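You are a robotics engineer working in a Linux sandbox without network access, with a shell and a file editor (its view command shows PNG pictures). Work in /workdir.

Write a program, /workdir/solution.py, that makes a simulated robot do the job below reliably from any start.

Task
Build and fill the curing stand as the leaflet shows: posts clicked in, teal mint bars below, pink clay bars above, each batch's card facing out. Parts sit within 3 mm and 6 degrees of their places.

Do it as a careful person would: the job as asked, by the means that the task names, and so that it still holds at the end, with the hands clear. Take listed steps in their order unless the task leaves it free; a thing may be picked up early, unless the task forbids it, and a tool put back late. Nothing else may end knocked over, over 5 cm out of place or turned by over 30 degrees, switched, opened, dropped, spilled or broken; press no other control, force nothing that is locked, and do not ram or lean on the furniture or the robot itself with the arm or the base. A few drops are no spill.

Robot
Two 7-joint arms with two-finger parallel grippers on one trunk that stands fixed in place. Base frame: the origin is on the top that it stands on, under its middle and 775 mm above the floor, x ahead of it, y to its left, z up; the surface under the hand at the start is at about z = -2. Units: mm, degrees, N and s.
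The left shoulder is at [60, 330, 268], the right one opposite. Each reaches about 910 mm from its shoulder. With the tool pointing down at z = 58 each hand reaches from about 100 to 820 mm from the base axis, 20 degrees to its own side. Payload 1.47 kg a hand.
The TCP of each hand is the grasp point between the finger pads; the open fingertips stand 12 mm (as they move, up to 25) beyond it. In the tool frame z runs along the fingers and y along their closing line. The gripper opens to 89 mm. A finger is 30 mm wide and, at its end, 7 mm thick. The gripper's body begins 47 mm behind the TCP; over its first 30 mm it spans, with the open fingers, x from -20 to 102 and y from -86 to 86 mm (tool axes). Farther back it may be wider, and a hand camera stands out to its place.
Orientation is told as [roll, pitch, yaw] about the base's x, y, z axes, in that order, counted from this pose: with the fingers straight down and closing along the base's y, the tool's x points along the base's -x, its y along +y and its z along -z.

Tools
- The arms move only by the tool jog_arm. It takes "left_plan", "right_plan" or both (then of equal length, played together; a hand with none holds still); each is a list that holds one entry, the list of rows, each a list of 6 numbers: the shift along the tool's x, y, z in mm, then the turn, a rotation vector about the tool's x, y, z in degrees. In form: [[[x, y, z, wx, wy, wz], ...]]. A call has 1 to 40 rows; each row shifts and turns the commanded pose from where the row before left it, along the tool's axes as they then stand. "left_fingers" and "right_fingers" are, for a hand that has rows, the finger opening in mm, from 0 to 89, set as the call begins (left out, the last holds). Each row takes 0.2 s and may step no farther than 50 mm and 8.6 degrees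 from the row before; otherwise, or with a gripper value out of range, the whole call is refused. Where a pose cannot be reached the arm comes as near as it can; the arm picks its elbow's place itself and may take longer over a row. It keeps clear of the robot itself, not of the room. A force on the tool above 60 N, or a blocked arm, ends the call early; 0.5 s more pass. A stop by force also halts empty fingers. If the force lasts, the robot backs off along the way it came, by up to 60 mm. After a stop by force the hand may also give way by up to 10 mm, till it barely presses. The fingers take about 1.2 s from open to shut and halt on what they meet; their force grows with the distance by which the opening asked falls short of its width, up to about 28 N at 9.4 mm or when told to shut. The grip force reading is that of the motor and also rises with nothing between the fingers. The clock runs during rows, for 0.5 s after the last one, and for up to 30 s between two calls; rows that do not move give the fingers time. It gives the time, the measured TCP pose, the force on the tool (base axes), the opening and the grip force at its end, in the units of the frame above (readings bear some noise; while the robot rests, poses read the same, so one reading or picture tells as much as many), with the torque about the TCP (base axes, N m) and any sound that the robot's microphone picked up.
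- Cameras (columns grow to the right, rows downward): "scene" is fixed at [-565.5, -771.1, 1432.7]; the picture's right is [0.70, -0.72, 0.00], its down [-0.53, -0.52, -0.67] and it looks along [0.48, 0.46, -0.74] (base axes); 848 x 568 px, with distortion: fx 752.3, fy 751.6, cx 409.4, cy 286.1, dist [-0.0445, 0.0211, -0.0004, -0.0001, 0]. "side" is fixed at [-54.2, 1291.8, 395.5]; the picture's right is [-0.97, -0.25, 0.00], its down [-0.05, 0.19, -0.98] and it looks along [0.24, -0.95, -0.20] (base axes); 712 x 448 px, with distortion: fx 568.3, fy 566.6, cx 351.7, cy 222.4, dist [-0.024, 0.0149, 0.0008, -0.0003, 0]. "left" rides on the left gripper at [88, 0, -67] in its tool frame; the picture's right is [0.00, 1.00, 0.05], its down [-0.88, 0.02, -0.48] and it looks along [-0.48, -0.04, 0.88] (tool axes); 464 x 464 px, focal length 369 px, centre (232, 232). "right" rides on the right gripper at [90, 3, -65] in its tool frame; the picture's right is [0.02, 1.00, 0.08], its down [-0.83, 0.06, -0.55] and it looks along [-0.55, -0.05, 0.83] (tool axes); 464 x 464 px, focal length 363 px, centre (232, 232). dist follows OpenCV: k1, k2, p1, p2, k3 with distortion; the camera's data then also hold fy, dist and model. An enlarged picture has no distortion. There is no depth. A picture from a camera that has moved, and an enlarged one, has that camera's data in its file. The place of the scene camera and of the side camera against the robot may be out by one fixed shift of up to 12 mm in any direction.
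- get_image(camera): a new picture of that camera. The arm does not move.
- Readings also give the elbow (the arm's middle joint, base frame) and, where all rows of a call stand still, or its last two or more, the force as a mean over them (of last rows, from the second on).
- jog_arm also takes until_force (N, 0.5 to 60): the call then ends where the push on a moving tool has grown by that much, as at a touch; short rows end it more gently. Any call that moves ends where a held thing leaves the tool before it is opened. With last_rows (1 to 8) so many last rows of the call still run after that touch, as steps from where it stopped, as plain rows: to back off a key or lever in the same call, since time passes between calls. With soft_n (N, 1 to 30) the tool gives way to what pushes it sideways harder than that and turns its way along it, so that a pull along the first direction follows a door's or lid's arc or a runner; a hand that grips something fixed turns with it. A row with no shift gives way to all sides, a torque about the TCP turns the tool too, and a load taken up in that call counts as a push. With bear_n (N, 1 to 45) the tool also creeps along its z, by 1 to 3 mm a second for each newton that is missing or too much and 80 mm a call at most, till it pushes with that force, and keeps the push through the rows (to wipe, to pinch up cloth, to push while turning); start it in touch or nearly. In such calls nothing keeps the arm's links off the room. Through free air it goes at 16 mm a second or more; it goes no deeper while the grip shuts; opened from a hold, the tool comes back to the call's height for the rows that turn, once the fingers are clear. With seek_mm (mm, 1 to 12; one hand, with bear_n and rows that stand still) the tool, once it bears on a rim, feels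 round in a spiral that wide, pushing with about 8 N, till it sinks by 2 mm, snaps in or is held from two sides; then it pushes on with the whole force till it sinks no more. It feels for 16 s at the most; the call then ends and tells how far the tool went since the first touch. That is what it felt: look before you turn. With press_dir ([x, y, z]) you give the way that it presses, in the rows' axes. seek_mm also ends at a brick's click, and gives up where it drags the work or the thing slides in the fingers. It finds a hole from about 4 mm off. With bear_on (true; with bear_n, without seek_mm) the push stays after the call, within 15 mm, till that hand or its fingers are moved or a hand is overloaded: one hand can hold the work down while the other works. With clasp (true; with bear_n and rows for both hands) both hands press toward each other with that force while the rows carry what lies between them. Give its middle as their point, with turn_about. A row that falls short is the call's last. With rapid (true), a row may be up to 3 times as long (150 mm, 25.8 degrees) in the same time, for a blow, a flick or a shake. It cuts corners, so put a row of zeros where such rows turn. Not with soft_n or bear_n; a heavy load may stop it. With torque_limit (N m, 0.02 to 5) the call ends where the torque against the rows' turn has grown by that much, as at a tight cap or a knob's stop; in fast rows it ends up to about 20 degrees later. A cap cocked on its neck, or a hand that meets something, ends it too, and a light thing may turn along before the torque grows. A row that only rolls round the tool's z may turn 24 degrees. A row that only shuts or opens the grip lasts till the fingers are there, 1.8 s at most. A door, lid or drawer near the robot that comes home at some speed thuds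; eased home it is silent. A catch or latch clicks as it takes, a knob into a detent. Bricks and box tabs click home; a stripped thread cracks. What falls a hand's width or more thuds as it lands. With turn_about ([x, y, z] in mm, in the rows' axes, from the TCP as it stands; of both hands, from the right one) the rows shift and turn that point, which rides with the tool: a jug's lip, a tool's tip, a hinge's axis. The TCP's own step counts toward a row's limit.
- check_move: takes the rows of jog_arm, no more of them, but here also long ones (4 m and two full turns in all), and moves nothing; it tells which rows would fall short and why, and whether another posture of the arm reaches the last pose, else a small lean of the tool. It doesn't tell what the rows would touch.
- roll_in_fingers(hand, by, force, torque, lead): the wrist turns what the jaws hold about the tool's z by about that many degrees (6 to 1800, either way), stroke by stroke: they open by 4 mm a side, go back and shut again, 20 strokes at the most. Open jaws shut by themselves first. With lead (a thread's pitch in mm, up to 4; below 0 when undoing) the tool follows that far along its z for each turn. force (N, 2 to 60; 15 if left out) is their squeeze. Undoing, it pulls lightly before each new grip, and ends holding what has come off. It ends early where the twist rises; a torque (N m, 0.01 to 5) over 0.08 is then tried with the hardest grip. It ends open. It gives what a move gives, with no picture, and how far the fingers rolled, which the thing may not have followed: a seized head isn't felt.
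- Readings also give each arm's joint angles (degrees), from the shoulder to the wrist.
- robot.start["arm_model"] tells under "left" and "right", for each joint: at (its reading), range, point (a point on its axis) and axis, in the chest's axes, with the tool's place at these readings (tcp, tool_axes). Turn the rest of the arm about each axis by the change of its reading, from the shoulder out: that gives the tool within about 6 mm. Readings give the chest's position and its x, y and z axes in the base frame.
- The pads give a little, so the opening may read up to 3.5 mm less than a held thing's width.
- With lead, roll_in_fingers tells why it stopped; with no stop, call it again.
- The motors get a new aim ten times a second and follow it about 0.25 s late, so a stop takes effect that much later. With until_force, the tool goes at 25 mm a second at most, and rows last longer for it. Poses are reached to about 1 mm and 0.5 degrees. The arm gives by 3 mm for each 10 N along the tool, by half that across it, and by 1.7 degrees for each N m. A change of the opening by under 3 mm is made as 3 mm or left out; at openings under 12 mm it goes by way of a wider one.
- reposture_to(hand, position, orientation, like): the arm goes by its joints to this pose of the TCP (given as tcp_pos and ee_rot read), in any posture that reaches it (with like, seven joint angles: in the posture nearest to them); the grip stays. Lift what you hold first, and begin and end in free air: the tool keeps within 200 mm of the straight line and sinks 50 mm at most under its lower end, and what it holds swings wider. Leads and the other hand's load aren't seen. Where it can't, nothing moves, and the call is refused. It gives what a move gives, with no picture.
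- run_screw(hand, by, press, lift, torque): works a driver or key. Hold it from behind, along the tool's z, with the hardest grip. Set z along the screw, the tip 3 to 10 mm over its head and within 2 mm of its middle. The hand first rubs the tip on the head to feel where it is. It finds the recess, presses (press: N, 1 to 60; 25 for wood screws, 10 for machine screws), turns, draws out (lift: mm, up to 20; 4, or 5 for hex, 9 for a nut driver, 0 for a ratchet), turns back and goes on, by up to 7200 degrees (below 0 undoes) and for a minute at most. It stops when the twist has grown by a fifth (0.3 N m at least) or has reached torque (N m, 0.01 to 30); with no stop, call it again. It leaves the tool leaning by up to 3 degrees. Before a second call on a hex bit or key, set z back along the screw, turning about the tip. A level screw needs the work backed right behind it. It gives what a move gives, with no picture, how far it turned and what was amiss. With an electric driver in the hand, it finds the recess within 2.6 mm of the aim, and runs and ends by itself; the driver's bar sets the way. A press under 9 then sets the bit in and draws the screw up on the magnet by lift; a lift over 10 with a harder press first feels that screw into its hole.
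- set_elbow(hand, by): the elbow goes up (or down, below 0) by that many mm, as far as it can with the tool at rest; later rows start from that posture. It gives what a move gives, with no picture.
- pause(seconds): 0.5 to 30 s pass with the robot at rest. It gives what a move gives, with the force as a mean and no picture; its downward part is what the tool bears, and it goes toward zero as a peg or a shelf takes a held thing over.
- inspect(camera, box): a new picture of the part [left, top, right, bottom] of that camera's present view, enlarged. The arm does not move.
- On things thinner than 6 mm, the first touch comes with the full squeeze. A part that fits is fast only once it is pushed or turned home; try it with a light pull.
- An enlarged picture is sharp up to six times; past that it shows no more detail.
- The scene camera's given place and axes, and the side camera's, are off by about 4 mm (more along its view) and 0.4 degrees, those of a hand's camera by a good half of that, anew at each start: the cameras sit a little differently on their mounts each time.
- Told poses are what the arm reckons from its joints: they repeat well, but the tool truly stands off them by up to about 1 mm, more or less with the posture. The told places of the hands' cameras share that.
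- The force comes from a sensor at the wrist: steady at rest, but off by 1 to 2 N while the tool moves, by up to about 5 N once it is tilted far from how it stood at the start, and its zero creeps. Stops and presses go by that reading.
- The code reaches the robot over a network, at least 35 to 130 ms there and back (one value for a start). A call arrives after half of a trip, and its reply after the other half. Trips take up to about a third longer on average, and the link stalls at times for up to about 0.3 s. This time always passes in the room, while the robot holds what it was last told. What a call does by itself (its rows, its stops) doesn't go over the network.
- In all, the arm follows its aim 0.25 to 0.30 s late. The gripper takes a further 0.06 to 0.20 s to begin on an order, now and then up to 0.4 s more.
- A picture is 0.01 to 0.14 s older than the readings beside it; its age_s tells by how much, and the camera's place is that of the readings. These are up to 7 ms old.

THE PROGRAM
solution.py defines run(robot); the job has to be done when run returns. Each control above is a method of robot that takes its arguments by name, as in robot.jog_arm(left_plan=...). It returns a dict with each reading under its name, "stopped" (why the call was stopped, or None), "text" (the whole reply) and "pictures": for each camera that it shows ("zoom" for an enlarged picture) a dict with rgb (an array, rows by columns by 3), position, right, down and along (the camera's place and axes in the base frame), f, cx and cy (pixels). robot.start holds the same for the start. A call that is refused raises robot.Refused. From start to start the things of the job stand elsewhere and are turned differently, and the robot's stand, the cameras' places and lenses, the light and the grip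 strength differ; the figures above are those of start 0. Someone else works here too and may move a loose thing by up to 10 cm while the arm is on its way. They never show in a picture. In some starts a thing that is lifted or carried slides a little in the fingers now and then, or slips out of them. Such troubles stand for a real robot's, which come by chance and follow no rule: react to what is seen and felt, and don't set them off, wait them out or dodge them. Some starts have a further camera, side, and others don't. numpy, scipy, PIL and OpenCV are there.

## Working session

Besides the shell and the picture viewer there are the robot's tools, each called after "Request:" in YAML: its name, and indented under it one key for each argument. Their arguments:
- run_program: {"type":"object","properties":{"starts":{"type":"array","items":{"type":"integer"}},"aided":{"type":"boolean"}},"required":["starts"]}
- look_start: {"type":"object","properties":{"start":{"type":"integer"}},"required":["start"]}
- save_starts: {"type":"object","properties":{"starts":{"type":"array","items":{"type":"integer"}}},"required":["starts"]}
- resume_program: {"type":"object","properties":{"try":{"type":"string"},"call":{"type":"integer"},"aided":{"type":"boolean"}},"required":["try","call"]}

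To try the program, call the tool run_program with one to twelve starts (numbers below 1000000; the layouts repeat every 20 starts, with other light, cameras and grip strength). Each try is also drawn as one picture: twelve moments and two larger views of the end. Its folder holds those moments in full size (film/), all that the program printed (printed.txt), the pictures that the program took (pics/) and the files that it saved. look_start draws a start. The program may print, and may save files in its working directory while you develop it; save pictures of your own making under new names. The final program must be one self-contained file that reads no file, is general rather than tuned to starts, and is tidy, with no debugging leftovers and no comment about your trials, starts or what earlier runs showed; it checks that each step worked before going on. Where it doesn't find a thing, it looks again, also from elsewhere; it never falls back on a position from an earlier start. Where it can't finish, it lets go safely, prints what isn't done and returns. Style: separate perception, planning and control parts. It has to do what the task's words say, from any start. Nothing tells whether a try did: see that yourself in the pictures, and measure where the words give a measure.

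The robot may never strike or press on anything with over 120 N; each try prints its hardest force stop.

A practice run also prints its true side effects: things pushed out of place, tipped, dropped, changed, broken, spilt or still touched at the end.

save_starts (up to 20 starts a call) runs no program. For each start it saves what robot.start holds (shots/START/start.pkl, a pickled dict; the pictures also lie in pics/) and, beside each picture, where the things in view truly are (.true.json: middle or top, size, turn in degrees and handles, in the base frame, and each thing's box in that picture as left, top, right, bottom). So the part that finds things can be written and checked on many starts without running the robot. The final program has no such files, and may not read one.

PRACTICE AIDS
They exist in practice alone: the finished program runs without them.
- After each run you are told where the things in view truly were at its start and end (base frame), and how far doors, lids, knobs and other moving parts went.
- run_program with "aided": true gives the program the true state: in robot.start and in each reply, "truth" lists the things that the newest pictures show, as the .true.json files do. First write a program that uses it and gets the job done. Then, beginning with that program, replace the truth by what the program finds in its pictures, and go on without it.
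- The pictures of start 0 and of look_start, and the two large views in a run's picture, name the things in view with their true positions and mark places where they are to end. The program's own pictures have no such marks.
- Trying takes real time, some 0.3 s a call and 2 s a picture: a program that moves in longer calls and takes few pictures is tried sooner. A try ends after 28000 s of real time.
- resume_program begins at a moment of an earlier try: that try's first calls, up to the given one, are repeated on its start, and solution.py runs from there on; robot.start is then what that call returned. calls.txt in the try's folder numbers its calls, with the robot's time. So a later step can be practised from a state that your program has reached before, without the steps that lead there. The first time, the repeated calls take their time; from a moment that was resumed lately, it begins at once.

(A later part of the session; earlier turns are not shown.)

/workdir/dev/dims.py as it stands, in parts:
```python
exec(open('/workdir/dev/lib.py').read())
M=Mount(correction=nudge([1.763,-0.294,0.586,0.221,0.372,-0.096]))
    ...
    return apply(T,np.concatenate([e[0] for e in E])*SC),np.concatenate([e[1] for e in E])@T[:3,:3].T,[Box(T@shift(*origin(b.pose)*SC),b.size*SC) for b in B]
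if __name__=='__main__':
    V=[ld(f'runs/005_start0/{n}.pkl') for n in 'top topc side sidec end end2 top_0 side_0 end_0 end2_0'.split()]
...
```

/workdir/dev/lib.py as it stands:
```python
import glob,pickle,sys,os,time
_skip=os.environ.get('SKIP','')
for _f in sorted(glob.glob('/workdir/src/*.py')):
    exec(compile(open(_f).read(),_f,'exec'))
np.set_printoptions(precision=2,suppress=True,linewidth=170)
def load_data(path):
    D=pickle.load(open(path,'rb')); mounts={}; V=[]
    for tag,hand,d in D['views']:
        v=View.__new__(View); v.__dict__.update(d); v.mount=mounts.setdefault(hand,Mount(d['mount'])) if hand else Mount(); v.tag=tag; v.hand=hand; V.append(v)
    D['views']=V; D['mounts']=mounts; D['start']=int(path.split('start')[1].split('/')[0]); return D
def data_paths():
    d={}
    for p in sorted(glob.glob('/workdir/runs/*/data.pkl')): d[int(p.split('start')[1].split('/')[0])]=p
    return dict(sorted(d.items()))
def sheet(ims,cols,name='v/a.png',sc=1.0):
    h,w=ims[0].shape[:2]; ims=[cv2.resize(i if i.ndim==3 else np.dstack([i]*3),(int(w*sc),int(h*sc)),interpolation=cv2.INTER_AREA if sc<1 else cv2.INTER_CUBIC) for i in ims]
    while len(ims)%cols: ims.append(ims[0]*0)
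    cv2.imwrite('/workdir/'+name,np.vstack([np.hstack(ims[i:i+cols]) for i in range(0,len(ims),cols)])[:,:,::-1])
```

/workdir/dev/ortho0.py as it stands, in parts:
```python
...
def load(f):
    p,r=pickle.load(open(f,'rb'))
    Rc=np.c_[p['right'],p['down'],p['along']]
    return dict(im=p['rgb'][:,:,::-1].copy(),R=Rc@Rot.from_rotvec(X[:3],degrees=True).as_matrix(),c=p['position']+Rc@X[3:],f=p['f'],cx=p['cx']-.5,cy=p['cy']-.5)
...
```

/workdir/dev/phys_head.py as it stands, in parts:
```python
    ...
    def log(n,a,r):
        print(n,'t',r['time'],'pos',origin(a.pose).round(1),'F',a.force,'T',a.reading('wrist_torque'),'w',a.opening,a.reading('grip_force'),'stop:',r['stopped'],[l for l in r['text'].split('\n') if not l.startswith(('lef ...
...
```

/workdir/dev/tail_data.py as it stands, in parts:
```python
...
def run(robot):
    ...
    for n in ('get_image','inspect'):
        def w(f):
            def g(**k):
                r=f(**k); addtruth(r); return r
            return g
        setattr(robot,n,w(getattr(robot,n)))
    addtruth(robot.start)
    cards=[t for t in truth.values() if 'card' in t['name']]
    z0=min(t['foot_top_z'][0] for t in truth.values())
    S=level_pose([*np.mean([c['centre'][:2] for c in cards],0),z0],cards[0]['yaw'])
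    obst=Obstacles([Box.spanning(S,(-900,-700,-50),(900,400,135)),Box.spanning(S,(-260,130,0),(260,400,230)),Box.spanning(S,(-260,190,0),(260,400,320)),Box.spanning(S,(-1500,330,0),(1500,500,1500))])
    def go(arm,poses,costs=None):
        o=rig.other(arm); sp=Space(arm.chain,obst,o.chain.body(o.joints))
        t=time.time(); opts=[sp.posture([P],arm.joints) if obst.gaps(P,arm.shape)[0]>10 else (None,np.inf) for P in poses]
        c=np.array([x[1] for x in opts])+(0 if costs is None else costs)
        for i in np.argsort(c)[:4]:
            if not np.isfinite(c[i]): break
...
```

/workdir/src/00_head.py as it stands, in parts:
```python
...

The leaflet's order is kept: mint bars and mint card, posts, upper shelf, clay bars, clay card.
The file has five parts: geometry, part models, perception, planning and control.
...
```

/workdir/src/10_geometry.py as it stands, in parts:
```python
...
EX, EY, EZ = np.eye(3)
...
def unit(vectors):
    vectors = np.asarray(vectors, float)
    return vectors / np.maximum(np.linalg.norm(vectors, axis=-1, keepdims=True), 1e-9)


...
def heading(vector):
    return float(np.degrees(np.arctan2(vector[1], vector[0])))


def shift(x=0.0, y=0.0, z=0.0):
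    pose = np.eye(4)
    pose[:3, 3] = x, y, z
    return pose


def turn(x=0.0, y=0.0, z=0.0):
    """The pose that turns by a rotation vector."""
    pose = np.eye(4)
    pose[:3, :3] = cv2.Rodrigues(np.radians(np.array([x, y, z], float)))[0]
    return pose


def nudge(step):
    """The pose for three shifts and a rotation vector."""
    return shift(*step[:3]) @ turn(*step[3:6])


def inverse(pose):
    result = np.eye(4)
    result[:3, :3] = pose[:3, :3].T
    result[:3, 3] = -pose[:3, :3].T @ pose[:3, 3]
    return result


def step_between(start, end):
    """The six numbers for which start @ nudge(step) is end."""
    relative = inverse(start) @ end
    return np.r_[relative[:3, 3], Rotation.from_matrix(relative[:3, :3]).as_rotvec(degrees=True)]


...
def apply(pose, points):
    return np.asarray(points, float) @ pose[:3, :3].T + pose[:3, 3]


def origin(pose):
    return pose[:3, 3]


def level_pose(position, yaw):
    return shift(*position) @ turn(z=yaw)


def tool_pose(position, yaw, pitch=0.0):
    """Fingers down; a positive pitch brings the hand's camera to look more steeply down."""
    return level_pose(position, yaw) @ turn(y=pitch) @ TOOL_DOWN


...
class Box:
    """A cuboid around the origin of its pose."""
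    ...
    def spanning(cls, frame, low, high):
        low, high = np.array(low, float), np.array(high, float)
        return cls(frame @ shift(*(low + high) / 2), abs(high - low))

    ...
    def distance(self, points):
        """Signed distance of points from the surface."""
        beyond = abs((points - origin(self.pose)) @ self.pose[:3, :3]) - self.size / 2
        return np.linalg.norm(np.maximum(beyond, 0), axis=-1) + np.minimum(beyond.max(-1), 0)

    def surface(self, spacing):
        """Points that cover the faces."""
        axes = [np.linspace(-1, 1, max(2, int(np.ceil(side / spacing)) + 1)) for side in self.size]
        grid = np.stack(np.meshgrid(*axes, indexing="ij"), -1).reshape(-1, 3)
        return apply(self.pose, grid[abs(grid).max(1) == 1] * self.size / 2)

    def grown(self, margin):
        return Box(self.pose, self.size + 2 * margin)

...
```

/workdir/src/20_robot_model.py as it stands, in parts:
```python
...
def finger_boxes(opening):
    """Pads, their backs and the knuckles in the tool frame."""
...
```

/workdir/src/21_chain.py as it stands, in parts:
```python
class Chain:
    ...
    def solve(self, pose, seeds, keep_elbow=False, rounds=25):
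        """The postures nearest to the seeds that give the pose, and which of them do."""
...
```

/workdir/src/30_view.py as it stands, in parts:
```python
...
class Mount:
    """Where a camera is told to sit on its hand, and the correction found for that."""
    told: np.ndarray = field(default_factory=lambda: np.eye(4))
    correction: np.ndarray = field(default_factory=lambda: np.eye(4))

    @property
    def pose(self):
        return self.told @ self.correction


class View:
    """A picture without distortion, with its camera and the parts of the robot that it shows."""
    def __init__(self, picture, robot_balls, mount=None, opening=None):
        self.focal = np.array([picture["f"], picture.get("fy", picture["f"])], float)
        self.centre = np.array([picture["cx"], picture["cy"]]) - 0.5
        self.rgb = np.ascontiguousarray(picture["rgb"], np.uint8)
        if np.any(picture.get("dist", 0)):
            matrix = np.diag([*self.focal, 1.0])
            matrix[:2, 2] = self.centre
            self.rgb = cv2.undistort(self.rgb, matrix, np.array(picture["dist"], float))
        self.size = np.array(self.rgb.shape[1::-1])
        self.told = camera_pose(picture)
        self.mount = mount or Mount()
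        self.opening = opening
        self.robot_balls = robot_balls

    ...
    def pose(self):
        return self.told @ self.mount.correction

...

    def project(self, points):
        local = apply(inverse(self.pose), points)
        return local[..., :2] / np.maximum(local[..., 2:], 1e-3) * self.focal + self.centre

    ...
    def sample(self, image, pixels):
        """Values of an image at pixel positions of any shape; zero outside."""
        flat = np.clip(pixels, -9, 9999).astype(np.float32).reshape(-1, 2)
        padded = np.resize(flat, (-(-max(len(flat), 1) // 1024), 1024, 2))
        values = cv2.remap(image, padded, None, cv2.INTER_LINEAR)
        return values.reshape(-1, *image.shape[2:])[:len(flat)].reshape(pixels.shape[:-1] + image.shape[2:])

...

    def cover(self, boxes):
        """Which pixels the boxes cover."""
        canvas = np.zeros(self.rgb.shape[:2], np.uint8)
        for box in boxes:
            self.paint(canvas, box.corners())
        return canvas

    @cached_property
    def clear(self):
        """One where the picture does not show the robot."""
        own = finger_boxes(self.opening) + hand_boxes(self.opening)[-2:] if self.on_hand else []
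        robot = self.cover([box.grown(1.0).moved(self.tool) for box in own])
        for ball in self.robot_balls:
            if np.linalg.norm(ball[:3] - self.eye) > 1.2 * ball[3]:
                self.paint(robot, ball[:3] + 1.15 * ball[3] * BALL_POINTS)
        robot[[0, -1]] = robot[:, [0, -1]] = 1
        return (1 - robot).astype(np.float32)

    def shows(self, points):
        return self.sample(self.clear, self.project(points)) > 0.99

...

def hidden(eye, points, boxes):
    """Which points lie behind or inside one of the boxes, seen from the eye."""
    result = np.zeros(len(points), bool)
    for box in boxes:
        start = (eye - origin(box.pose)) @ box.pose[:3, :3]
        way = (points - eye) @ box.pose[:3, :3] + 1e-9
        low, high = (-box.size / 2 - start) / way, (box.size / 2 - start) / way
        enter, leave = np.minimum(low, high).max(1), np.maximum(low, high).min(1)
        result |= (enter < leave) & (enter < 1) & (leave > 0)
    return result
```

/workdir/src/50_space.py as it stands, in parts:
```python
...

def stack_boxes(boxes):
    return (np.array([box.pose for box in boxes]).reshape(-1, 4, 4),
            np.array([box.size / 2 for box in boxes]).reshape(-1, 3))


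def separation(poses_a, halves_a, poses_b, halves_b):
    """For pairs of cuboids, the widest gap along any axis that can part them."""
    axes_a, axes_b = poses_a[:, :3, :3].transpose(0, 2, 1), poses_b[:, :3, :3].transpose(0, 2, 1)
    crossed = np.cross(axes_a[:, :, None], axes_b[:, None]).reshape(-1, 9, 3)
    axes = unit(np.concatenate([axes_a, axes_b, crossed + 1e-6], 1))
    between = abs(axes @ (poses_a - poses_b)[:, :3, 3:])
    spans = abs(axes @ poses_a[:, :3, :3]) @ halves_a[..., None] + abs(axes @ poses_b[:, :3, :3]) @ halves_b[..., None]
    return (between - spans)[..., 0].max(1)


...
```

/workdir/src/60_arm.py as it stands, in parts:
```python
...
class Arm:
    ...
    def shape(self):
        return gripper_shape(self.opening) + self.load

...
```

View /workdir/v/a.png

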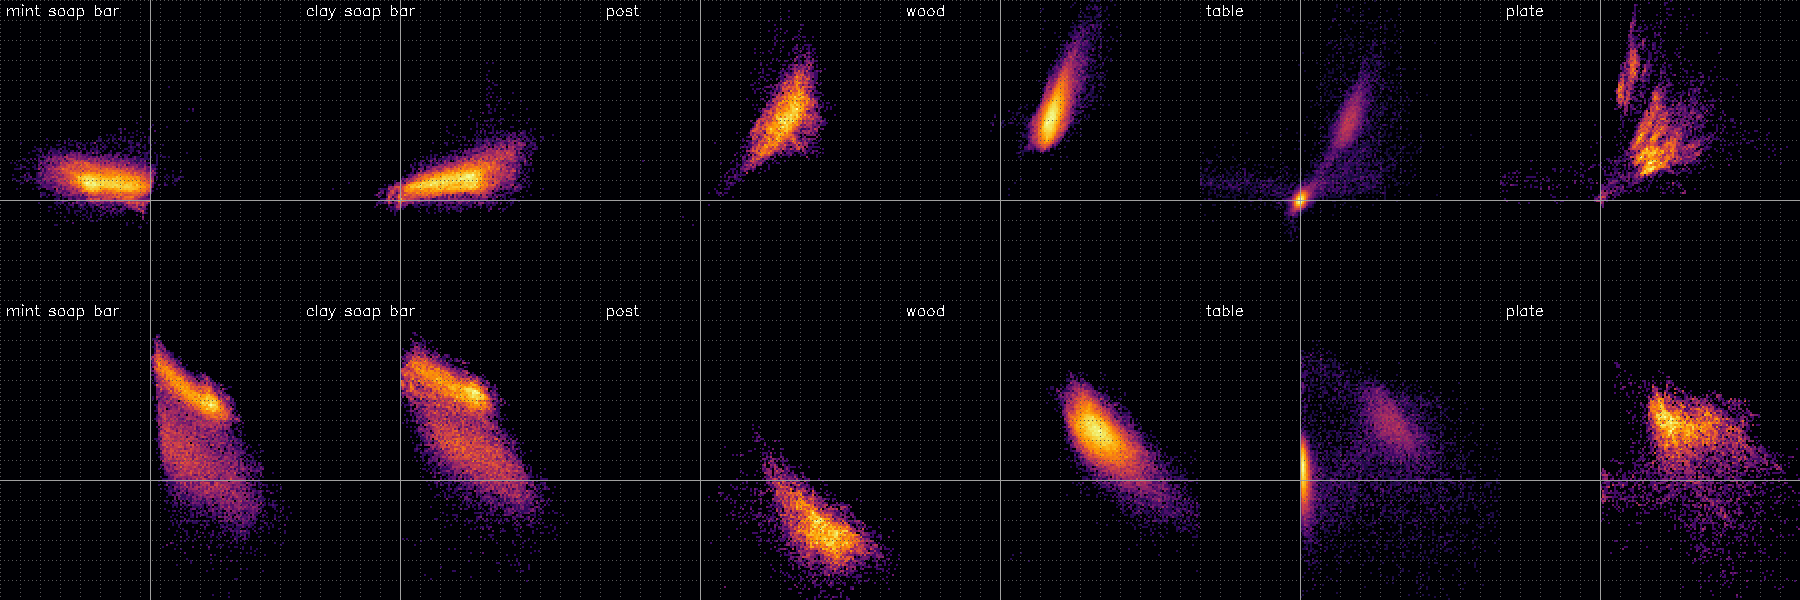

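```bash
cd /workdir && cat > src/22_parts.py <<'E'
@dataclass
class Edges:
    """Points on edges. On an outline, outward leads away from the part; elsewhere it is zero."""
    points: np.ndarray
    tangents: np.ndarray
    outward: np.ndarray

    @classmethod
    def join(cls, pieces):
        return cls(*(np.concatenate(column) for column in zip(*(vars(piece).values() for piece in pieces))))

    @classmethod
    def line(cls, start, end, outward=(0, 0, 0), spacing=4.0):
        count = max(2, round(np.linalg.norm(end - start) / spacing))
        points = start + (end - start) * (np.arange(count)[:, None] + 0.8) / (count + 0.6)
        return cls(points, np.tile(unit(end - start), (count, 1)), np.tile(outward, (count, 1)))

    @classmethod
    def circle(cls, centre, radius, count=20):
        angles = np.arange(count) * 2 * np.pi / count
        spokes = np.c_[np.cos(angles), np.sin(angles), np.zeros(count)]
        return cls(centre + radius * spokes, np.cross(EZ, spokes), 0 * spokes)

    @classmethod
    def top_of(cls, box, spacing=4.0):
        corners = box.corners()[[1, 3, 7, 5]]
        return cls.join([cls.line(corners[i - 1], corners[i], spacing=spacing) for i in range(4)])

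    @classmethod
    def of_box(cls, box, eye, rounding=0.0, spacing=4.0, creases=True):
        """The edges that an eye sees of a cuboid with rounded edges."""
        eye, half, pieces = apply(inverse(box.pose), eye), box.size / 2 - rounding, []
        for along, first, second in ((EX, EY, EZ), (EY, EZ, EX), (EZ, EX, EY)):
            for a, b in itertools.product((first, -first), (second, -second)):
                middle = (a + b) * half
                faces_seen = sum((eye - middle) @ face > rounding for face in (a, b))
                outward = unit(np.cross(along, eye - middle)) * (faces_seen == 1)
                outward *= np.sign(outward @ (a + b))
                if faces_seen == 1 or (faces_seen == 2 and creases):
                    middle = middle + rounding * (outward if faces_seen == 1 else unit(a + b))
                    ends = apply(box.pose, [middle - along * half, middle + along * half])
                    pieces.append(cls.line(*ends, box.pose[:3, :3] @ outward, spacing))
        return cls.join(pieces)


def lattice(xs, ys, zs):
    return np.array(list(itertools.product(xs, ys, zs)), float)


class Shape:
    """A part as it is drawn, stretched by the scale that is measured on the stand."""
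    SOLIDS = []
    SYMMETRIES = [np.eye(4)]

    def __init__(self, scale):
        self.scale = scale
        self.boxes = [self.box(*corners) for corners in self.SOLIDS]

    def box(self, low, high):
        return Box.spanning(np.eye(4), low * self.scale, high * self.scale)

    def circle(self, centre, radius, count=20):
        return Edges.circle(centre * self.scale, radius * self.scale[0], count)

    def probes(self):
        """Points just inside and just outside of the part."""
        inside = np.concatenate([box.grown(-3.0).surface(22) for box in self.boxes])
        outside = np.concatenate([box.grown(4.0).surface(30) for box in self.boxes])
        return inside, outside[np.min([box.distance(outside) for box in self.boxes], 0) > 3.9]

    def underside(self, pose):
        return min(apply(pose, box.corners())[:, 2].min() for box in self.boxes)


class Bar(Shape):
    """A soap bar on its long edge, with x across its thickness."""
    SOLIDS = [((-12.5, -35, -27.5), (12.5, 35, 27.5))]
    SYMMETRIES = [np.eye(4), turn(x=180), turn(y=180), turn(z=180)]
    STANCES = [np.eye(4), turn(y=90), turn(x=90)]

    def edges(self, eye):
        return Edges.of_box(self.boxes[0], eye, rounding=2.0)


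class Post(Shape):
    """A round post, from its shoulder down, with the pin above."""
    RADIUS, LENGTH, PIN_RADIUS, PIN_LENGTH = 8.0, 100.0, 4.8, 19.0
    SOLIDS = [((-7.2, -7.2, -LENGTH), (7.2, 7.2, 0)), ((-4.3, -4.3, 0), (4.3, 4.3, PIN_LENGTH))]
    STANCES = [np.eye(4), turn(y=90)]

    def edges(self, eye):
        across = unit(np.cross(eye, EZ))
        pieces = [self.circle((0, 0, 0), self.RADIUS), self.circle((0, 0, self.PIN_LENGTH), 2.8, 10),
                  self.circle((0, 0, 1.2 - self.LENGTH), self.RADIUS)]
        for side in (across, -across):
            for radius, low, high in ((self.RADIUS, -self.LENGTH, 0), (self.PIN_RADIUS, 0, 15.7)):
                ends = (radius * side + np.outer([low, high], EZ)) * self.scale
                pieces.append(Edges.line(*ends, side))
        return Edges.join(pieces)

    def probes(self):
        heights = np.arange(-80, 0, 15)
        around = np.r_[lattice((-13, 13), [0], heights), lattice([0], (-13, 13), heights), lattice((-9, 9), (-9, 9), [14, 27])]
        return lattice([0], [0], np.arange(-82, 15, 8)) * self.scale, around * self.scale


class Card(Shape):
    """A card above the middle of its lower edge, printed on the side toward -y."""
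    WIDTH, HEIGHT = 60.0, 42.0
    SOLIDS = [((-WIDTH / 2, -1.05, 0), (WIDTH / 2, 1.05, HEIGHT))]

    def edges(self, eye):
        edges = Edges.of_box(self.boxes[0], eye, spacing=3.0)
        return Edges(edges.points, edges.tangents, 0 * edges.outward)


class CardRest(Shape):
    """The block that a card waits in."""
    SLOT_FLOOR = 4.0
    SOLIDS = [((-36, -8, 0), (36, 8, 14))]
    STANCES = [np.eye(4)]

    def edges(self, eye):
        return Edges.of_box(self.boxes[0], eye)


class Rack(Shape):
    """Two rails with six pockets, and a card holder at the front, toward -y."""
    POCKET_FLOOR, SLOT_FLOOR, SLOT_MOUTH, SLOT_LINE, SLOT_LENGTH = 12.0, 4.0, 14.0, -50.0, 61.6
    POCKETS = np.arange(-110.0, 111.0, 44.0)
    CORNERS = lattice((-150, 150), (30, -30), [0])
    SOLIDS = [((-138, 18, 0), (138, 42, 21)), ((-138, -42, 0), (138, -18, 21)), ((-36, -58, 0), (36, -42, 14))]

    @cached_property
    def dividers(self):
        return [self.box((max(x - 6.7, -136.1), side * 18, 12), (min(x + 6.7, 136.1), side * 35.8, 21))
                for x in np.arange(-132, 133, 44) for side in (1, -1)]

    @cached_property
    def fences(self):
        return [self.box((-138, side * 37.2, 12), (138, side * 40.5, 20.2)) for side in (1, -1)]

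    @cached_property
    def rails(self):
        return [self.box((-138, side * 18, 0), (138, side * 42, 12)) for side in (1, -1)]

    @cached_property
    def slot(self):
        return self.box((-self.SLOT_LENGTH / 2, self.SLOT_LINE - 1.8, self.SLOT_FLOOR),
                        (self.SLOT_LENGTH / 2, self.SLOT_LINE + 1.8, self.SLOT_MOUTH))

    @cached_property
    def screens(self):
        return self.dividers + self.fences + self.rails + self.boxes[2:]

    @cached_property
    def marks(self):
        return Edges.join([Edges.top_of(box, 6.0) for box in self.dividers] + [Edges.top_of(self.boxes[2])]
                          + [Edges.top_of(self.slot, 2.5)])


class Shelf(Rack):
    """The upper shelf, above the middle of its underside."""
    SOLIDS = Rack.SOLIDS + [((side * 138, -42, 0), (side * 163, 42, 12)) for side in (1, -1)]
    STANCES = [np.eye(4)]

    def edges(self, eye):
        holes = [self.circle(corner + 12 * EZ, 5.5, 16) for corner in self.CORNERS]
        frame = [Edges.of_box(box, eye, spacing=9.0) for box in self.rails + self.boxes[3:]]
        return Edges.join([self.marks] + holes + frame)


class Base(Rack):
    """The lower rack, above the middle of the board that is screwed to the table."""
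    THICKNESS, SOCKET_DEPTH = 14.0, 14.0
    SOLIDS = Rack.SOLIDS + [((-175, -68, -THICKNESS), (175, 68, 0))]
    STANCES = [np.eye(4)]

    def edges(self, eye):
        rings = [self.circle(corner + self.SOCKET_DEPTH * EZ, radius, 24) for corner in self.CORNERS for radius in (11.8, 9.7)]
        screws = [self.circle(spot, 3.6, 12) for spot in lattice((-163, 163), (-57, 57), [0.7])]
        board = Edges.of_box(self.boxes[3], eye, rounding=2.5, spacing=7.0, creases=False)
        return Edges.join([self.marks, board] + rings + screws)

    def probes(self):
        outside = np.r_[lattice(np.arange(-160, 161, 40), (-75, 75), [-7]), lattice((-182, 182), np.arange(-60, 61, 20), [-7])]
        return lattice(np.linspace(-169, 169, 6), (-63, 0, 63), [-2]) * self.scale, outside * self.scale


@dataclass(eq=False)
class Thing:
    """A part at its place. Its colour is one of those that Colours knows."""
    name: str
    shape: Shape
    colour: str
    pose: np.ndarray = None

    @property
    def boxes(self):
        return [box.moved(self.pose) for box in self.shape.boxes]

    @property
    def screens(self):
        """The cuboids that hide what lies behind the thing."""
        return [box.moved(self.pose) for box in getattr(self.shape, "screens", self.shape.boxes)]

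    @property
    def position(self):
        return origin(self.pose)

    def at(self, pose):
        return Thing(self.name, self.shape, self.colour, pose)


E
cat > src/31_colours.py <<'E'
def ramp(values, zero, one):
    return np.clip((values - zero) / (one - zero), 0, 1).astype(np.float32)


class Colours:
    """How well each pixel fits each material, once the grey table has set the white balance."""

    def __init__(self, rgb, clear):
        logs = np.log(cv2.GaussianBlur(rgb.astype(np.float32), (0, 0), 0.8) + 6)
        tint, light = -np.diff(logs, axis=2), logs.mean(2)
        used = clear[::4, ::4] > 0
        tints, lights, cast = tint[::4, ::4][used], light[::4, ::4][used], np.zeros(2)
        for radius in (0.3, 0.15, 0.1):
            apart = np.linalg.norm(tints - cast, axis=1)
            grey = apart <= max(radius, np.percentile(apart, 2))
            cast = np.median(tints[grey], 0)
        self.red, self.yellow = np.moveaxis(tint - cast, 2, 0)
        self.light = light - min(np.percentile(lights[grey], 30), np.log(105))
        self.chroma = np.hypot(self.red, self.yellow)

    @cached_property
    def table(self):
        return ramp(self.chroma, 0.17, 0.09) * ramp(self.light, 0.75, 0.5)

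    @cached_property
    def white(self):
        return ramp(self.chroma, 0.27, 0.17) * ramp(self.light, 0.45, 0.7)

    @cached_property
    def mint(self):
        return np.maximum(ramp(self.red, -0.06, -0.22), 0.6 * self.white)

    @cached_property
    def clay(self):
        pink = ramp(self.red, 0.07, 0.18) * ramp(self.yellow - 0.45 * self.red, 0.14, 0.06)
        return np.maximum(pink * ramp(self.light + 2 * self.chroma, 0.3, 0.6), 0.6 * self.white)

    @cached_property
    def wood(self):
        return ramp(self.chroma, 0.14, 0.26) * ramp(self.yellow - 0.8 * self.red, 0.0, 0.1) * ramp(self.red, 0.0, 0.08)

    @cached_property
    def brown(self):
        warm = ramp(self.red, 0.08, 0.18) * ramp(self.yellow - 0.3 * self.red, -0.02, 0.06)
        return warm * ramp(self.light + 1.5 * self.yellow, 0.85, 0.55)

    def evidence(self, colour):
        """From 1 for that colour to -1 for bare table; other things, which may hide it, lie between."""
        fit = getattr(self, colour)
        return fit - (1 - fit) * (0.3 + 0.7 * self.table)


E
cat > src/32_fit.py <<'E'
# ======================================================================================
# Perception: fitting shapes to the edges in pictures
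# ======================================================================================

class Matches:
    """The steps in a picture that lie near the edges of a thing, with their distances in mm."""

    def __init__(self, view, thing, reach, screens=()):
        edges = thing.shape.edges(apply(inverse(thing.pose), view.eye))
        points = apply(thing.pose, edges.points)
        tangents, outward = (vectors @ thing.pose[:3, :3].T for vectors in (edges.tangents, edges.outward))
        normals = unit(np.cross(tangents, points - view.eye))
        normals[(normals * outward).sum(1) < 0] *= -1
        seen = view.shows(points) & view.shows(points + 1.5 * normals)
        seen[seen] = ~hidden(view.eye, points[seen], [box.grown(-0.9) for box in thing.screens] + list(screens))
        self.view, self.points, self.normals, self.outline = view, points[seen], normals[seen], outward[seen].any(1)
        self.pixels = view.project(self.points)
        across = view.project(self.points + self.normals) - self.pixels
        self.pixel_size = 1 / np.maximum(np.linalg.norm(across, axis=1), 1e-3)
        self.offsets, self.strengths = self.steps(unit(across), reach, thing.colour)

    def steps(self, across, reach, colour):
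        count = int(np.clip(reach / self.pixel_size.min(initial=9), 3, 45)) + 3
        ticks = np.arange(-count, count + 1)
        lines = self.pixels[:, None] + ticks[:, None] * across[:, None]
        values = self.view.sample(self.view.smooth, lines)
        slope = np.linalg.norm(values[:, 2:] - values[:, :-2], axis=2)[:, 1:-1]
        before, here, after = slope[:, :-2], slope[:, 1:-1], slope[:, 2:]
        peaks = (here > before) & (here >= after)
        offsets = ticks[3:-3] + peaks * 0.5 * (before - after) / np.minimum(before - 2 * here + after, -1e-6)
        strengths = ramp(here, 5, 25)
        if self.outline.any():
            inside = self.view.sample(getattr(self.view.colours, colour), lines[self.outline])
            strengths[self.outline] *= 0.08 + 0.92 * ramp(inside[:, :-6] - inside[:, 6:], 0.05, 0.5)
        return offsets * self.pixel_size[:, None], strengths * peaks

    def targets(self, moved, blur):
        """For points that have moved by so much: the step that each is drawn to, and how surely."""
        blur = np.maximum(blur, 0.7 * self.pixel_size)[:, None]
        weights = self.strengths * np.exp(-0.5 * ((self.offsets - moved[:, None]) / blur) ** 2)
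        total = weights.sum(1) + 1e-9
        return (weights * self.offsets).sum(1) / total, total / (total + 0.25)

    def agreement(self):
        """For each point, from 0 to 1, how well a step lies right on it."""
        return np.minimum(self.targets(np.zeros(len(self.points)), 0.6)[1] / 0.75, 1)

    def levers(self, frame):
        """How far each point moves across its edge for each of the six nudges of a frame."""
        twists = np.radians(np.cross(self.points - origin(frame), self.normals))
        return np.c_[self.normals @ frame[:3, :3], twists @ frame[:3, :3]]


def solve_matches(matches, levers, spread, pull, reach):
    """The change of the unknowns that lays the edges on the steps, with pull expected within spread.

    An outline may look a little wide or narrow in each picture, which is solved for as well.
    """
    count = len(spread)
    rows = [np.c_[lever, np.outer(match.outline * match.pixel_size, swell)]
            for match, lever, swell in zip(matches, levers, np.eye(len(matches)))]
    stiffness = 1 / np.r_[spread, np.full(len(matches), 0.35)] ** 2
    pull, change = np.r_[pull, np.zeros(len(matches))], np.zeros(len(stiffness))
    for blur in np.geomspace(reach / 2, reach / 6, 5):
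        normal, drive = np.diag(stiffness), stiffness * pull
        for match, row in zip(matches, rows):
            target, trust = match.targets(row @ change, blur)
            weight = trust * min(1, 40 / (trust.sum() + 1)) / (0.15 ** 2 + (0.4 * match.pixel_size) ** 2)
            normal, drive = normal + row.T @ (weight[:, None] * row), drive + row.T @ (weight * target)
        change = np.linalg.solve(normal, drive)
    return change[:count]


def fit(thing, views, spread, frame=None, reaches=(6.0, 3.0, 1.5), screens=()):
    """The thing moved onto its edges in the views. It may be off by about spread along and about the frame's axes."""
    frame = shift(*thing.position) if frame is None else frame
    start, moved = inverse(frame) @ thing.pose, np.zeros(6)
    for reach in reaches:
        matches = [Matches(view, thing, reach, screens) for view in views]
        moved += solve_matches(matches, [match.levers(frame @ shift(*moved[:3])) for match in matches], spread, -moved, reach)
        thing = thing.at(frame @ nudge(moved) @ start)
    return thing


def support(thing, views, screens=()):
    """The share of the thing's edges in sight that the views confirm; outlines count most."""
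    matches = [Matches(view, thing, 1.5, screens) for view in views]
    weights = [0.25 + 0.75 * match.outline for match in matches]
    return sum(weight @ match.agreement() for weight, match in zip(weights, matches)) / (sum(map(np.sum, weights)) + 3)


def calibrate(base, views, reaches=(8.0, 4.0, 2.0, 1.0)):
    """Finds place and scale of the base and corrects the cameras' mounts, all from views of the base."""
    mounts = list(dict.fromkeys(view.mount for view in views))
    spread = np.r_[20, 20, 20, 0.03, 0.03, 5, 0.1, 0.1, np.tile([2.0, 2.0, 2.5, 0.3, 0.3, 0.3], len(mounts)),
                   np.full(3 * len(views), 0.3)]
    for reach in reaches:
        matches, levers = [Matches(view, base, reach) for view in views], []
        for match, chosen in zip(matches, np.eye(len(views))):
            stretch = apply(inverse(base.pose), match.points) * (match.normals @ base.pose[:3, :3]) / base.shape.scale
            cameras = [-match.levers(match.view.pose) * (mount is match.view.mount) for mount in mounts]
            levers.append(np.column_stack([match.levers(base.pose), stretch[:, :2].sum(1), stretch[:, 2], *cameras,
                                           np.kron(chosen, match.normals)]))
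        pull = np.concatenate([step_between(base.pose, levelled(base.pose)), 1 - base.shape.scale[1:],
                               *(step_between(mount.correction, np.eye(4)) for mount in mounts), np.zeros(3 * len(views))])
        change = solve_matches(matches, levers, spread, pull, reach)
        base = Thing(base.name, Base(base.shape.scale + change[[6, 6, 7]]), base.colour, base.pose @ nudge(change))
        for index, mount in enumerate(mounts):
            mount.correction = mount.correction @ nudge(change[8 + 6 * index:])
    return base.at(levelled(base.pose))


E
cat > src/33_search.py <<'E'
# ======================================================================================
# Perception: searching for things
# ======================================================================================

class Volume:
    """A grid of points above an area, each with the mean of what the views say about it."""
    SPACING = np.array([3.0, 3.0, 4.0])

    def __init__(self, views, opinion, area):
        self.frame = area.pose @ shift(*-area.size / 2) @ np.diag([*self.SPACING, 1])
        counts = (area.size / self.SPACING).astype(int) + 1
        sums = np.zeros((*counts[::-1], 2), np.float32)
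        for view in views:
            picture = np.dstack([cv2.GaussianBlur(opinion(view), (0, 0), 1.0) * view.clear, view.clear])
            matrix = view.matrix @ self.frame
            for level, layer in enumerate(sums):
                plane = np.c_[matrix[:, :2], matrix[:, 2] * level + matrix[:, 3]]
                ahead = np.add.outer(plane[2, 1] * np.arange(counts[1]), plane[2, 0] * np.arange(counts[0])) > -plane[2, 2]
                layer += ahead[..., None] * cv2.warpPerspective(picture, plane, counts[:2], flags=cv2.INTER_LINEAR | cv2.WARP_INVERSE_MAP)
        self.seen = sums[..., 1].T
        self.values = sums[..., 0].T / np.maximum(self.seen, 1)

    def at(self, points):
        cells = np.rint(apply(np.linalg.inv(self.frame), points)).astype(int)
        inside = ((cells >= 0) & (cells < self.values.shape)).all(-1)
        return inside * self.values[tuple(np.moveaxis(cells * inside[..., None], -1, 0))]

    def points_above(self, least, height):
        level = int(np.clip(round((height - self.frame[2, 3]) / self.SPACING[2]), 0, self.values.shape[2] - 1))
        cells = np.argwhere(self.values[:, :, level] > least)
        return apply(self.frame, np.c_[cells, np.full(len(cells), level)]) * [1, 1, 0] + height * EZ

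    def scores(self, shape, turned, positions):
        """How well the shape, turned so, fills the volume at each position, and how well it stands out."""
        inside, outside = (self.at(positions[:, None] + apply(turned, probes)).mean(1) for probes in shape.probes())
        return inside, inside - 0.6 * outside


E
python - <<'E'
s=open('/workdir/src/30_view.py').read()
s=s.replace('''    def project(self, points):''','''    @property
    def matrix(self):
        """From points in the base frame to pixels, both homogeneous."""
        return self.lens @ inverse(self.pose)[:3]

    def project(self, points):''')
s=s.replace('''        if np.any(picture.get("dist", 0)):
            matrix = np.diag([*self.focal, 1.0])
            matrix[:2, 2] = self.centre
            self.rgb = cv2.undistort(self.rgb, matrix, np.array(picture["dist"], float))
''','''        if np.any(picture.get("dist", 0)):
            self.rgb = cv2.undistort(self.rgb, self.lens, np.array(picture["dist"], float))
''')
s=s.replace('''    @property
    def on_hand''','''    @property
    def lens(self):
        return np.c_[np.diag([*self.focal, 0.0])[:, :2], [*self.centre, 1.0]]

    @property
    def on_hand''')
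s=s.replace('''    @cached_property
    def colours''','''    @cached_property
    def smooth(self):
        return cv2.GaussianBlur(self.rgb.astype(np.float32), (0, 0), 0.9)

    @cached_property
    def colours''')
s=s[:s.index('def hidden')]+'''def hidden(eye, points, boxes):
    """Which points lie behind or inside one of the boxes, seen from the eye."""
    poses, halves = stack_boxes(boxes)
    starts = np.einsum("ki,kij->jk", eye - poses[:, :3, 3], poses[:, :3, :3])[..., None]
    ways = poses[:, :3, :3].transpose(2, 0, 1) @ (points - eye).T + 1e-9
    low, high = (-halves.T[..., None] - starts) / ways, (halves.T[..., None] - starts) / ways
    enter, leave = np.minimum(low, high).max(0), np.maximum(low, high).min(0)
    return ((enter < leave) & (enter < 1) & (leave > 0)).any(0)


'''
open('/workdir/src/30_view.py','w').write(s)
s=open('/workdir/src/50_space.py').read()
i=s.index('def stack_boxes'); j=s.index('def separation'); blk=s[i:j]
open('/workdir/src/50_space.py','w').write(s[:i]+s[j:])
s=open('/workdir/src/10_geometry.py').read()
s=s.replace('def tool_pose','''def levelled(pose):
    return level_pose(origin(pose), heading(pose[:3, 0]))


def tool_pose''')
open('/workdir/src/10_geometry.py','w').write(s.rstrip('\n')+'\n\n\n'+blk)
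E
cat > dev/t_base.py <<'E'
exec(open('/workdir/dev/lib.py').read())
def find_base(views):
    vol=Volume(views,lambda v:v.colours.evidence('wood'),Box.spanning(np.eye(4),(100,-600,0),(850,600,9)))
    solid=ndimage.uniform_filter(vol.values[:,:,1],35); 
    c=np.argwhere(solid>solid.max()-0.25); pos=apply(vol.frame,np.c_[c,np.full(len(c),2.2)])[::2]
    best=[]
    for sc in np.arange(.82,1.16,.04):
        sh=Base(np.array([sc,sc,1]))
        for yaw in range(-180,0,3):
            f,s=vol.scores(sh,turn(z=yaw),pos); i=s.argmax(); best.append((s[i],f[i],sc,yaw,pos[i]))
    s,f,sc,yaw,p=max(best,key=lambda b:b[0])
    return Thing('base',Base(np.array([sc,sc,1])),'wood',level_pose(p,yaw)),s,f
if __name__=='__main__':
  out={}
  for s,p in data_paths().items():
    D=load_data(p); V=D['views']; t=time.time(); b,sc,f=find_base([v for v in V if v.tag=='first']); t1=time.time()
    b1=calibrate(b,[v for v in V if v.tag=='first'],(12,6,3))
    b2=calibrate(b1,[v for v in V if v.tag in('calz',)]); T=D['truth']
    post=[t for t in T if 'post' in t['name']][0]; sh=[t for t in T if t['name']=='upper shelf'][0]
    print(s,'%.2f %.2f'%(sc,f),(b.position-b2.position).round(1),(b1.position-b2.position).round(1),'sxy err %.4f'%(b2.shape.scale[0]-sh['size'][0]/326),'sz err %.3f'%(b2.shape.scale[2]-post['size'][2]/119),'z err %.1f'%(b2.position[2]-14*b2.shape.scale[2]-sh['foot_top_z'][0]),*[step_between(np.eye(4),m.correction) for m in D['mounts'].values()],'sup %.2f'%support(b2,[v for v in V if v.tag=='calz']),'t %.1f %.1f'%(t1-t,time.time()-t1))
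    out[s]=(b2.pose,b2.shape.scale,{h:m.correction for h,m in D['mounts'].items()})
  pickle.dump(out,open('/workdir/dev/cal.pkl','wb'))
E
python dev/t_base.py
```

```text
0 1.16 0.92 [ 1.7 -2.8 -4.1] [ 4.  -1.8 -8.4] sxy err -0.0018 sz err 0.007 z err 0.4 [-1.54  0.12 -1.83 -0.09  0.2   0.24] [ 2.66 -0.38  1.65  0.21  0.21 -0.23] sup 0.97 t 0.8 0.4
1 1.22 0.81 [-0.1  1.7  2.7] [0.2 0.5 8.8] sxy err 0.0062 sz err 0.020 z err -1.2 [ 1.7  -1.86  3.9  -0.09  0.04 -0.05] [ 0.24  0.23 -2.67  0.21 -0.32  0.05] sup 0.98 t 1.3 0.3
2 1.39 0.98 [ 1.1 -0.4  1. ] [ 3.5 -0.   0.7] sxy err 0.0029 sz err 0.019 z err -0.6 [-1.96  0.18 -2.79 -0.06  0.1  -0.19] [ 0.52 -0.51  3.1   0.23 -0.05 -0.26] sup 0.96 t 1.2 0.3
3 1.27 0.81 [-2.7  2.7  4.6] [0.3 1.1 0.9] sxy err -0.0029 sz err 0.007 z err -0.8 [ 0.75  0.45 -2.45 -0.16  0.    0.  ] [ 1.52 -2.36  2.47 -0.03 -0.3  -0.12] sup 0.96 t 1.0 0.4
4 1.25 0.87 [ 0.5 -1.7 -4.9] [ 2.  -1.8 -2.6] sxy err -0.0002 sz err 0.008 z err 0.9 [-0.53 -1.71  3.63  0.13  0.16 -0.22] [ 1.72  0.02 -4.57 -0.04 -0.25  0.08] sup 0.92 t 0.7 0.4
5 1.24 0.95 [ 0.8  3.  -3.7] [ 1.   0.6 -1.5] sxy err -0.0016 sz err 0.004 z err -0.5 [ 1.03  0.65  1.05 -0.16  0.15 -0.13] [-1.    0.21  0.1   0.2   0.08 -0.12] sup 0.98 t 0.9 0.3
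6 1.21 0.68 [ 1.7 -2.5  4.8] [-0.5 -1.9 -0. ] sxy err -0.0036 sz err 0.009 z err -1.5 [-0.1  -1.71 -1.18 -0.08  0.1   0.12] [-0.48 -0.93  0.68  0.12 -0.02 -0.11] sup 0.98 t 0.8 0.3
7 1.23 0.93 [ 0.   1.6 -2. ] [ 2.6 -0.8 -1.4] sxy err 0.0013 sz err 0.015 z err 0.6 [ 1.48  3.56 -0.73 -0.04  0.07  0.16] [ 1.85 -3.86  1.22  0.09  0.06 -0.14] sup 0.92 t 1.2 0.3
8 1.31 0.78 [-3.8  3.3  4.3] [ 0.8  0.5 -5. ] sxy err -0.0014 sz err 0.011 z err 0.5 [-1.05  1.09  1.28 -0.1   0.02 -0.19] [ 0.41  2.88  1.35 -0.1  -0.19 -0.11] sup 0.97 t 1.2 0.3
9 1.14 0.84 [ 3.9 -3.7  0.6] [ 2.  -2.9  2.5] sxy err -0.0016 sz err 0.011 z err 0.4 [-0.32 -0.83 -5.53  0.11 -0.01 -0.23] [ 1.57 -0.22  5.03  0.19  0.05 -0.21] sup 0.96 t 1.3 0.3
10 1.33 0.92 [ 8.  -0.2 -4. ] [ 5.5  0.8 -0.2] sxy err -0.0027 sz err 0.006 z err -1.0 [-1.15 -2.63 -2.98  0.04 -0.08  0.24] [ 0.61 -2.05  2.04  0.06  0.14 -0.14] sup 0.97 t 1.3 0.3
11 1.35 0.90 [ 0.4  2.3 -1.1] [ 5.4  2.5 -6.2] sxy err 0.0076 sz err 0.024 z err -0.2 [ 0.06  0.33  1.05 -0.24 -0.01 -0.15] [ 2.39 -0.63  0.01  0.16  0.06 -0.15] sup 0.95 t 1.3 0.4
12 1.14 0.94 [0.2 0.4 1.8] [1.1 1.3 3.9] sxy err 0.0079 sz err 0.018 z err -0.3 [-1.12 -1.06  1.3   0.15 -0.13  0.14] [-0.13  1.23  0.09  0.03 -0.12 -0.11] sup 0.98 t 0.9 0.4
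13 1.22 0.98 [ 2.8  1.6 -1.8] [2.1 2.3 6.7] sxy err 0.0048 sz err 0.017 z err -0.2 [ 0.32  0.76 -0.74  0.17  0.03  0.17] [ 0.54 -1.11  0.09  0.19  0.06 -0.25] sup 0.97 t 1.2 0.2
14 1.14 0.80 [ 3.8 -0.2 -2.2] [ 1.9  0.4 -6.3] sxy err 0.0002 sz err 0.009 z err -1.0 [-1.84 -0.76  0.12  0.06  0.08 -0.02] [ 1.63  1.49  0.82 -0.07 -0.45 -0.11] sup 0.97 t 1.2 0.4
15 1.25 0.73 [-1.4 -3.6 -1. ] [ 5.9 -1.8 -8.8] sxy err -0.0097 sz err 0.009 z err -1.3 [-1.24 -1.33 -4.46 -0.17  0.06  0.21] [ 0.6  -0.6   2.04  0.05  0.07 -0.05] sup 0.89 t 1.1 0.3
16 1.38 0.90 [-0.2 -0.5 -1.3] [-0.1  1.6  0.9] sxy err -0.0030 sz err 0.009 z err 0.5 [-1.08 -0.53  2.68  0.21  0.12  0.02] [-0.12  0.21 -2.44 -0.03  0.15 -0.06] sup 0.95 t 1.4 0.4
17 1.21 0.79 [ 0.7 -1.7  0.8] [-0.  -4.8  4.7] sxy err -0.0006 sz err 0.013 z err -0.8 [ 1.87 -2.51 -1.16  0.07  0.3  -0.04] [ 1.33 -0.89  0.77  0.04  0.04 -0.04] sup 0.97 t 1.1 0.3
18 1.37 0.91 [ 5.  -0.8 -3.2] [ 4.  -0.  -3.7] sxy err 0.0018 sz err 0.021 z err -0.5 [-0.69  0.19  2.04 -0.06 -0.15  0.02] [ 2.44  0.14  0.09 -0.05  0.05 -0.19] sup 0.96 t 1.2 0.3
19 1.22 0.76 [-3.3  7.2  0.8] [0.2 4.5 1. ] sxy err -0.0002 sz err 0.012 z err -0.4 [ 0.37  0.56 -0.47 -0.06  0.18 -0.06] [-2.86 -2.38 -0.31 -0.04 -0.11 -0.13] sup 0.97 t 1.0 0.2
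34 1.24 0.78 [ 4.3 -0.8 -2.8] [ 1.9 -1.7  0.2] sxy err 0.0000 sz err 0.007 z err -0.4 [-0.25 -2.95 -2.04  0.06  0.17 -0.08] [-1.24 -0.98  1.71 -0.06  0.06  0.06] sup 0.97 t 1.1 0.3
```

```bash
cd /workdir && sed -i "s/b2=calibrate(b1,\[v for v in V if v.tag in('calz',)\]);/b2=calibrate(b1,[v for v in V if v.tag in('calz',)]); b2=calibrate(b2,[v for v in V if v.tag in('calz','first','survey')],(3,1.5,1));/" dev/t_base.py && python dev/t_base.py | sed 's/^\([0-9]*\) .*sxy/\1 sxy/' && cat >> dev/lib.py <<'E'
def load_cal(s):
    D=load_data(data_paths()[s]); pose,scale,corr=pickle.load(open('/workdir/dev/cal.pkl','rb'))[s]
    for h in corr: D['mounts'][h].correction=corr[h]
    D['base']=Thing('base',Base(scale),'wood',pose); return D
def overlay(v,things,sc=1.0,boxes=()):
    im=cv2.resize(v.rgb,None,fx=sc,fy=sc,interpolation=cv2.INTER_CUBIC)
    for t in things:
        m=Matches(v,t,1.5)
        for q,a in zip((m.pixels+.5)*sc-.5,m.agreement()): cv2.circle(im,tuple((q*8).round().astype(int)),8,(255,255,0) if a>.5 else (255,0,255),-1,cv2.LINE_AA,3)
    for b in boxes:
        c=(v.project(b.corners())+.5)*sc-.5
        if abs(c).max()>5000: continue
        for i in range(8):
            for k in (1,2,4):
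                if not i&k: cv2.line(im,tuple((c[i]*8).astype(int)),tuple((c[i|k]*8).astype(int)),(0,160,255),1,cv2.LINE_AA,3)
    return im
E
cat > /tmp/a.py <<'E'
exec(open('/workdir/dev/lib.py').read())
ims=[]
for s in (0,1,6):
    D=load_cal(s)
    for v in D['views']:
        if v.tag=='finger':
            v.rgb=(255*(v.rgb/255)**.6).astype(np.uint8); ims.append(overlay(v,[],1,[b.moved(v.tool) for b in finger_boxes(v.opening)[::3]]))
sheet(ims,8,sc=.52)
E
python /tmp/a.py
```

```text
0 sxy err 0.0009 sz err 0.007 z err 0.7 [-1.71  0.63 -3.47 -0.06  0.2   0.3 ] [ 2.72  0.08 -0.03  0.21  0.22 -0.14] sup 0.97 t 0.8 0.7
1 sxy err -0.0015 sz err 0.007 z err -0.3 [ 1.38 -2.14  6.1  -0.07  0.06 -0.05] [ 0.21  0.   -0.26  0.24 -0.28  0.06] sup 0.98 t 1.2 0.6
2 sxy err -0.0012 sz err 0.009 z err -0.0 [-1.9   0.49 -1.67  0.03  0.06 -0.05] [ 0.74 -1.11  4.38  0.15 -0.11 -0.12] sup 0.96 t 1.2 0.5
3 sxy err -0.0009 sz err 0.009 z err -1.1 [ 0.88  1.22 -3.16 -0.05 -0.   -0.04] [ 1.02 -2.17  1.96 -0.   -0.21 -0.13] sup 0.96 t 1.0 0.6
4 sxy err -0.0026 sz err 0.007 z err 1.0 [-1.41 -3.3   4.6  -0.1   0.33 -0.27] [ 1.55  0.38 -3.75  0.04 -0.23  0.05] sup 0.89 t 0.7 0.6
5 sxy err -0.0022 sz err -0.000 z err -0.4 [ 0.94  0.88  1.14 -0.11  0.13 -0.04] [-0.72  0.32  0.37  0.21  0.03 -0.04] sup 0.98 t 0.8 0.6
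6 sxy err -0.0023 sz err 0.001 z err -0.7 [-0.01 -1.47 -2.48 -0.08  0.08  0.13] [ 0.22 -0.66 -0.53  0.11 -0.08 -0.09] sup 0.98 t 0.8 0.6
7 sxy err -0.0015 sz err 0.009 z err 0.8 [ 1.92  2.93  0.28 -0.11 -0.01  0.07] [ 2.23 -3.32  2.15  0.2   0.02 -0.23] sup 0.91 t 1.2 0.5
8 sxy err -0.0000 sz err 0.010 z err 0.1 [-0.69  1.25  0.97 -0.04 -0.05 -0.06] [ 0.36  2.92  1.2  -0.08 -0.2   0.01] sup 0.97 t 1.2 0.6
9 sxy err -0.0006 sz err 0.008 z err 0.6 [-0.57 -0.49 -6.16  0.13  0.01 -0.19] [ 1.8  -0.21  4.44  0.17  0.01 -0.19] sup 0.96 t 1.4 0.7
10 sxy err -0.0012 sz err -0.001 z err -1.0 [-1.35 -2.35 -3.6   0.06 -0.08  0.36] [ 0.89 -2.04  1.33  0.06  0.12 -0.05] sup 0.96 t 1.4 0.6
11 sxy err 0.0008 sz err 0.014 z err -0.2 [ 0.25  0.15  3.58 -0.15 -0.08  0.01] [ 2.92 -1.02  2.89  0.17 -0.04  0.01] sup 0.95 t 1.2 0.6
12 sxy err -0.0002 sz err 0.004 z err 0.3 [-1.5  -2.07  4.3   0.08 -0.06  0.09] [-0.05  0.71  3.23  0.05 -0.12 -0.16] sup 0.98 t 0.9 0.6
13 sxy err -0.0000 sz err 0.008 z err 0.3 [-3.38 -1.34 -1.92  0.17  0.09  0.1 ] [ 0.83 -1.59  1.68  0.16  0.03 -0.26] sup 0.97 t 1.1 0.4
14 sxy err -0.0024 sz err 0.001 z err -0.6 [-1.98 -0.65  0.95  0.12  0.06  0.09] [ 2.11  1.37  1.74 -0.07 -0.51 -0.02] sup 0.97 t 1.1 0.6
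15 sxy err -0.0002 sz err 0.014 z err -1.6 [-0.13 -1.04 -8.15 -0.22 -0.15  0.19] [ 1.45  0.54 -1.96  0.14  0.02 -0.01] sup 0.86 t 1.0 0.5
16 sxy err -0.0018 sz err 0.006 z err 0.6 [-1.06 -0.67  2.04  0.17  0.15 -0.01] [-0.35  0.37 -2.87 -0.02  0.2  -0.09] sup 0.95 t 1.3 0.6
17 sxy err -0.0028 sz err 0.007 z err -0.5 [ 1.67 -2.29 -0.41  0.13  0.29  0.2 ] [ 2.23 -1.4   1.61 -0.02 -0.12  0.16] sup 0.97 t 1.1 0.6
18 sxy err -0.0030 sz err 0.012 z err 0.0 [-0.57 -0.36  3.47 -0.11 -0.19  0.02] [ 2.66 -0.07  1.55 -0.04  0.01 -0.22] sup 0.96 t 1.2 0.6
19 sxy err -0.0022 sz err 0.005 z err -0.1 [ 1.3   0.12 -1.25 -0.13 -0.21 -0.12] [-2.87 -2.39  0.3  -0.03 -0.12  0.05] sup 0.97 t 1.0 0.4
34 sxy err -0.0013 sz err 0.003 z err 0.0 [-0.32 -2.75 -1.94  0.1   0.15  0.02] [-0.93 -0.89  1.94 -0.06  0.02  0.17] sup 0.97 t 1.0 0.6
```

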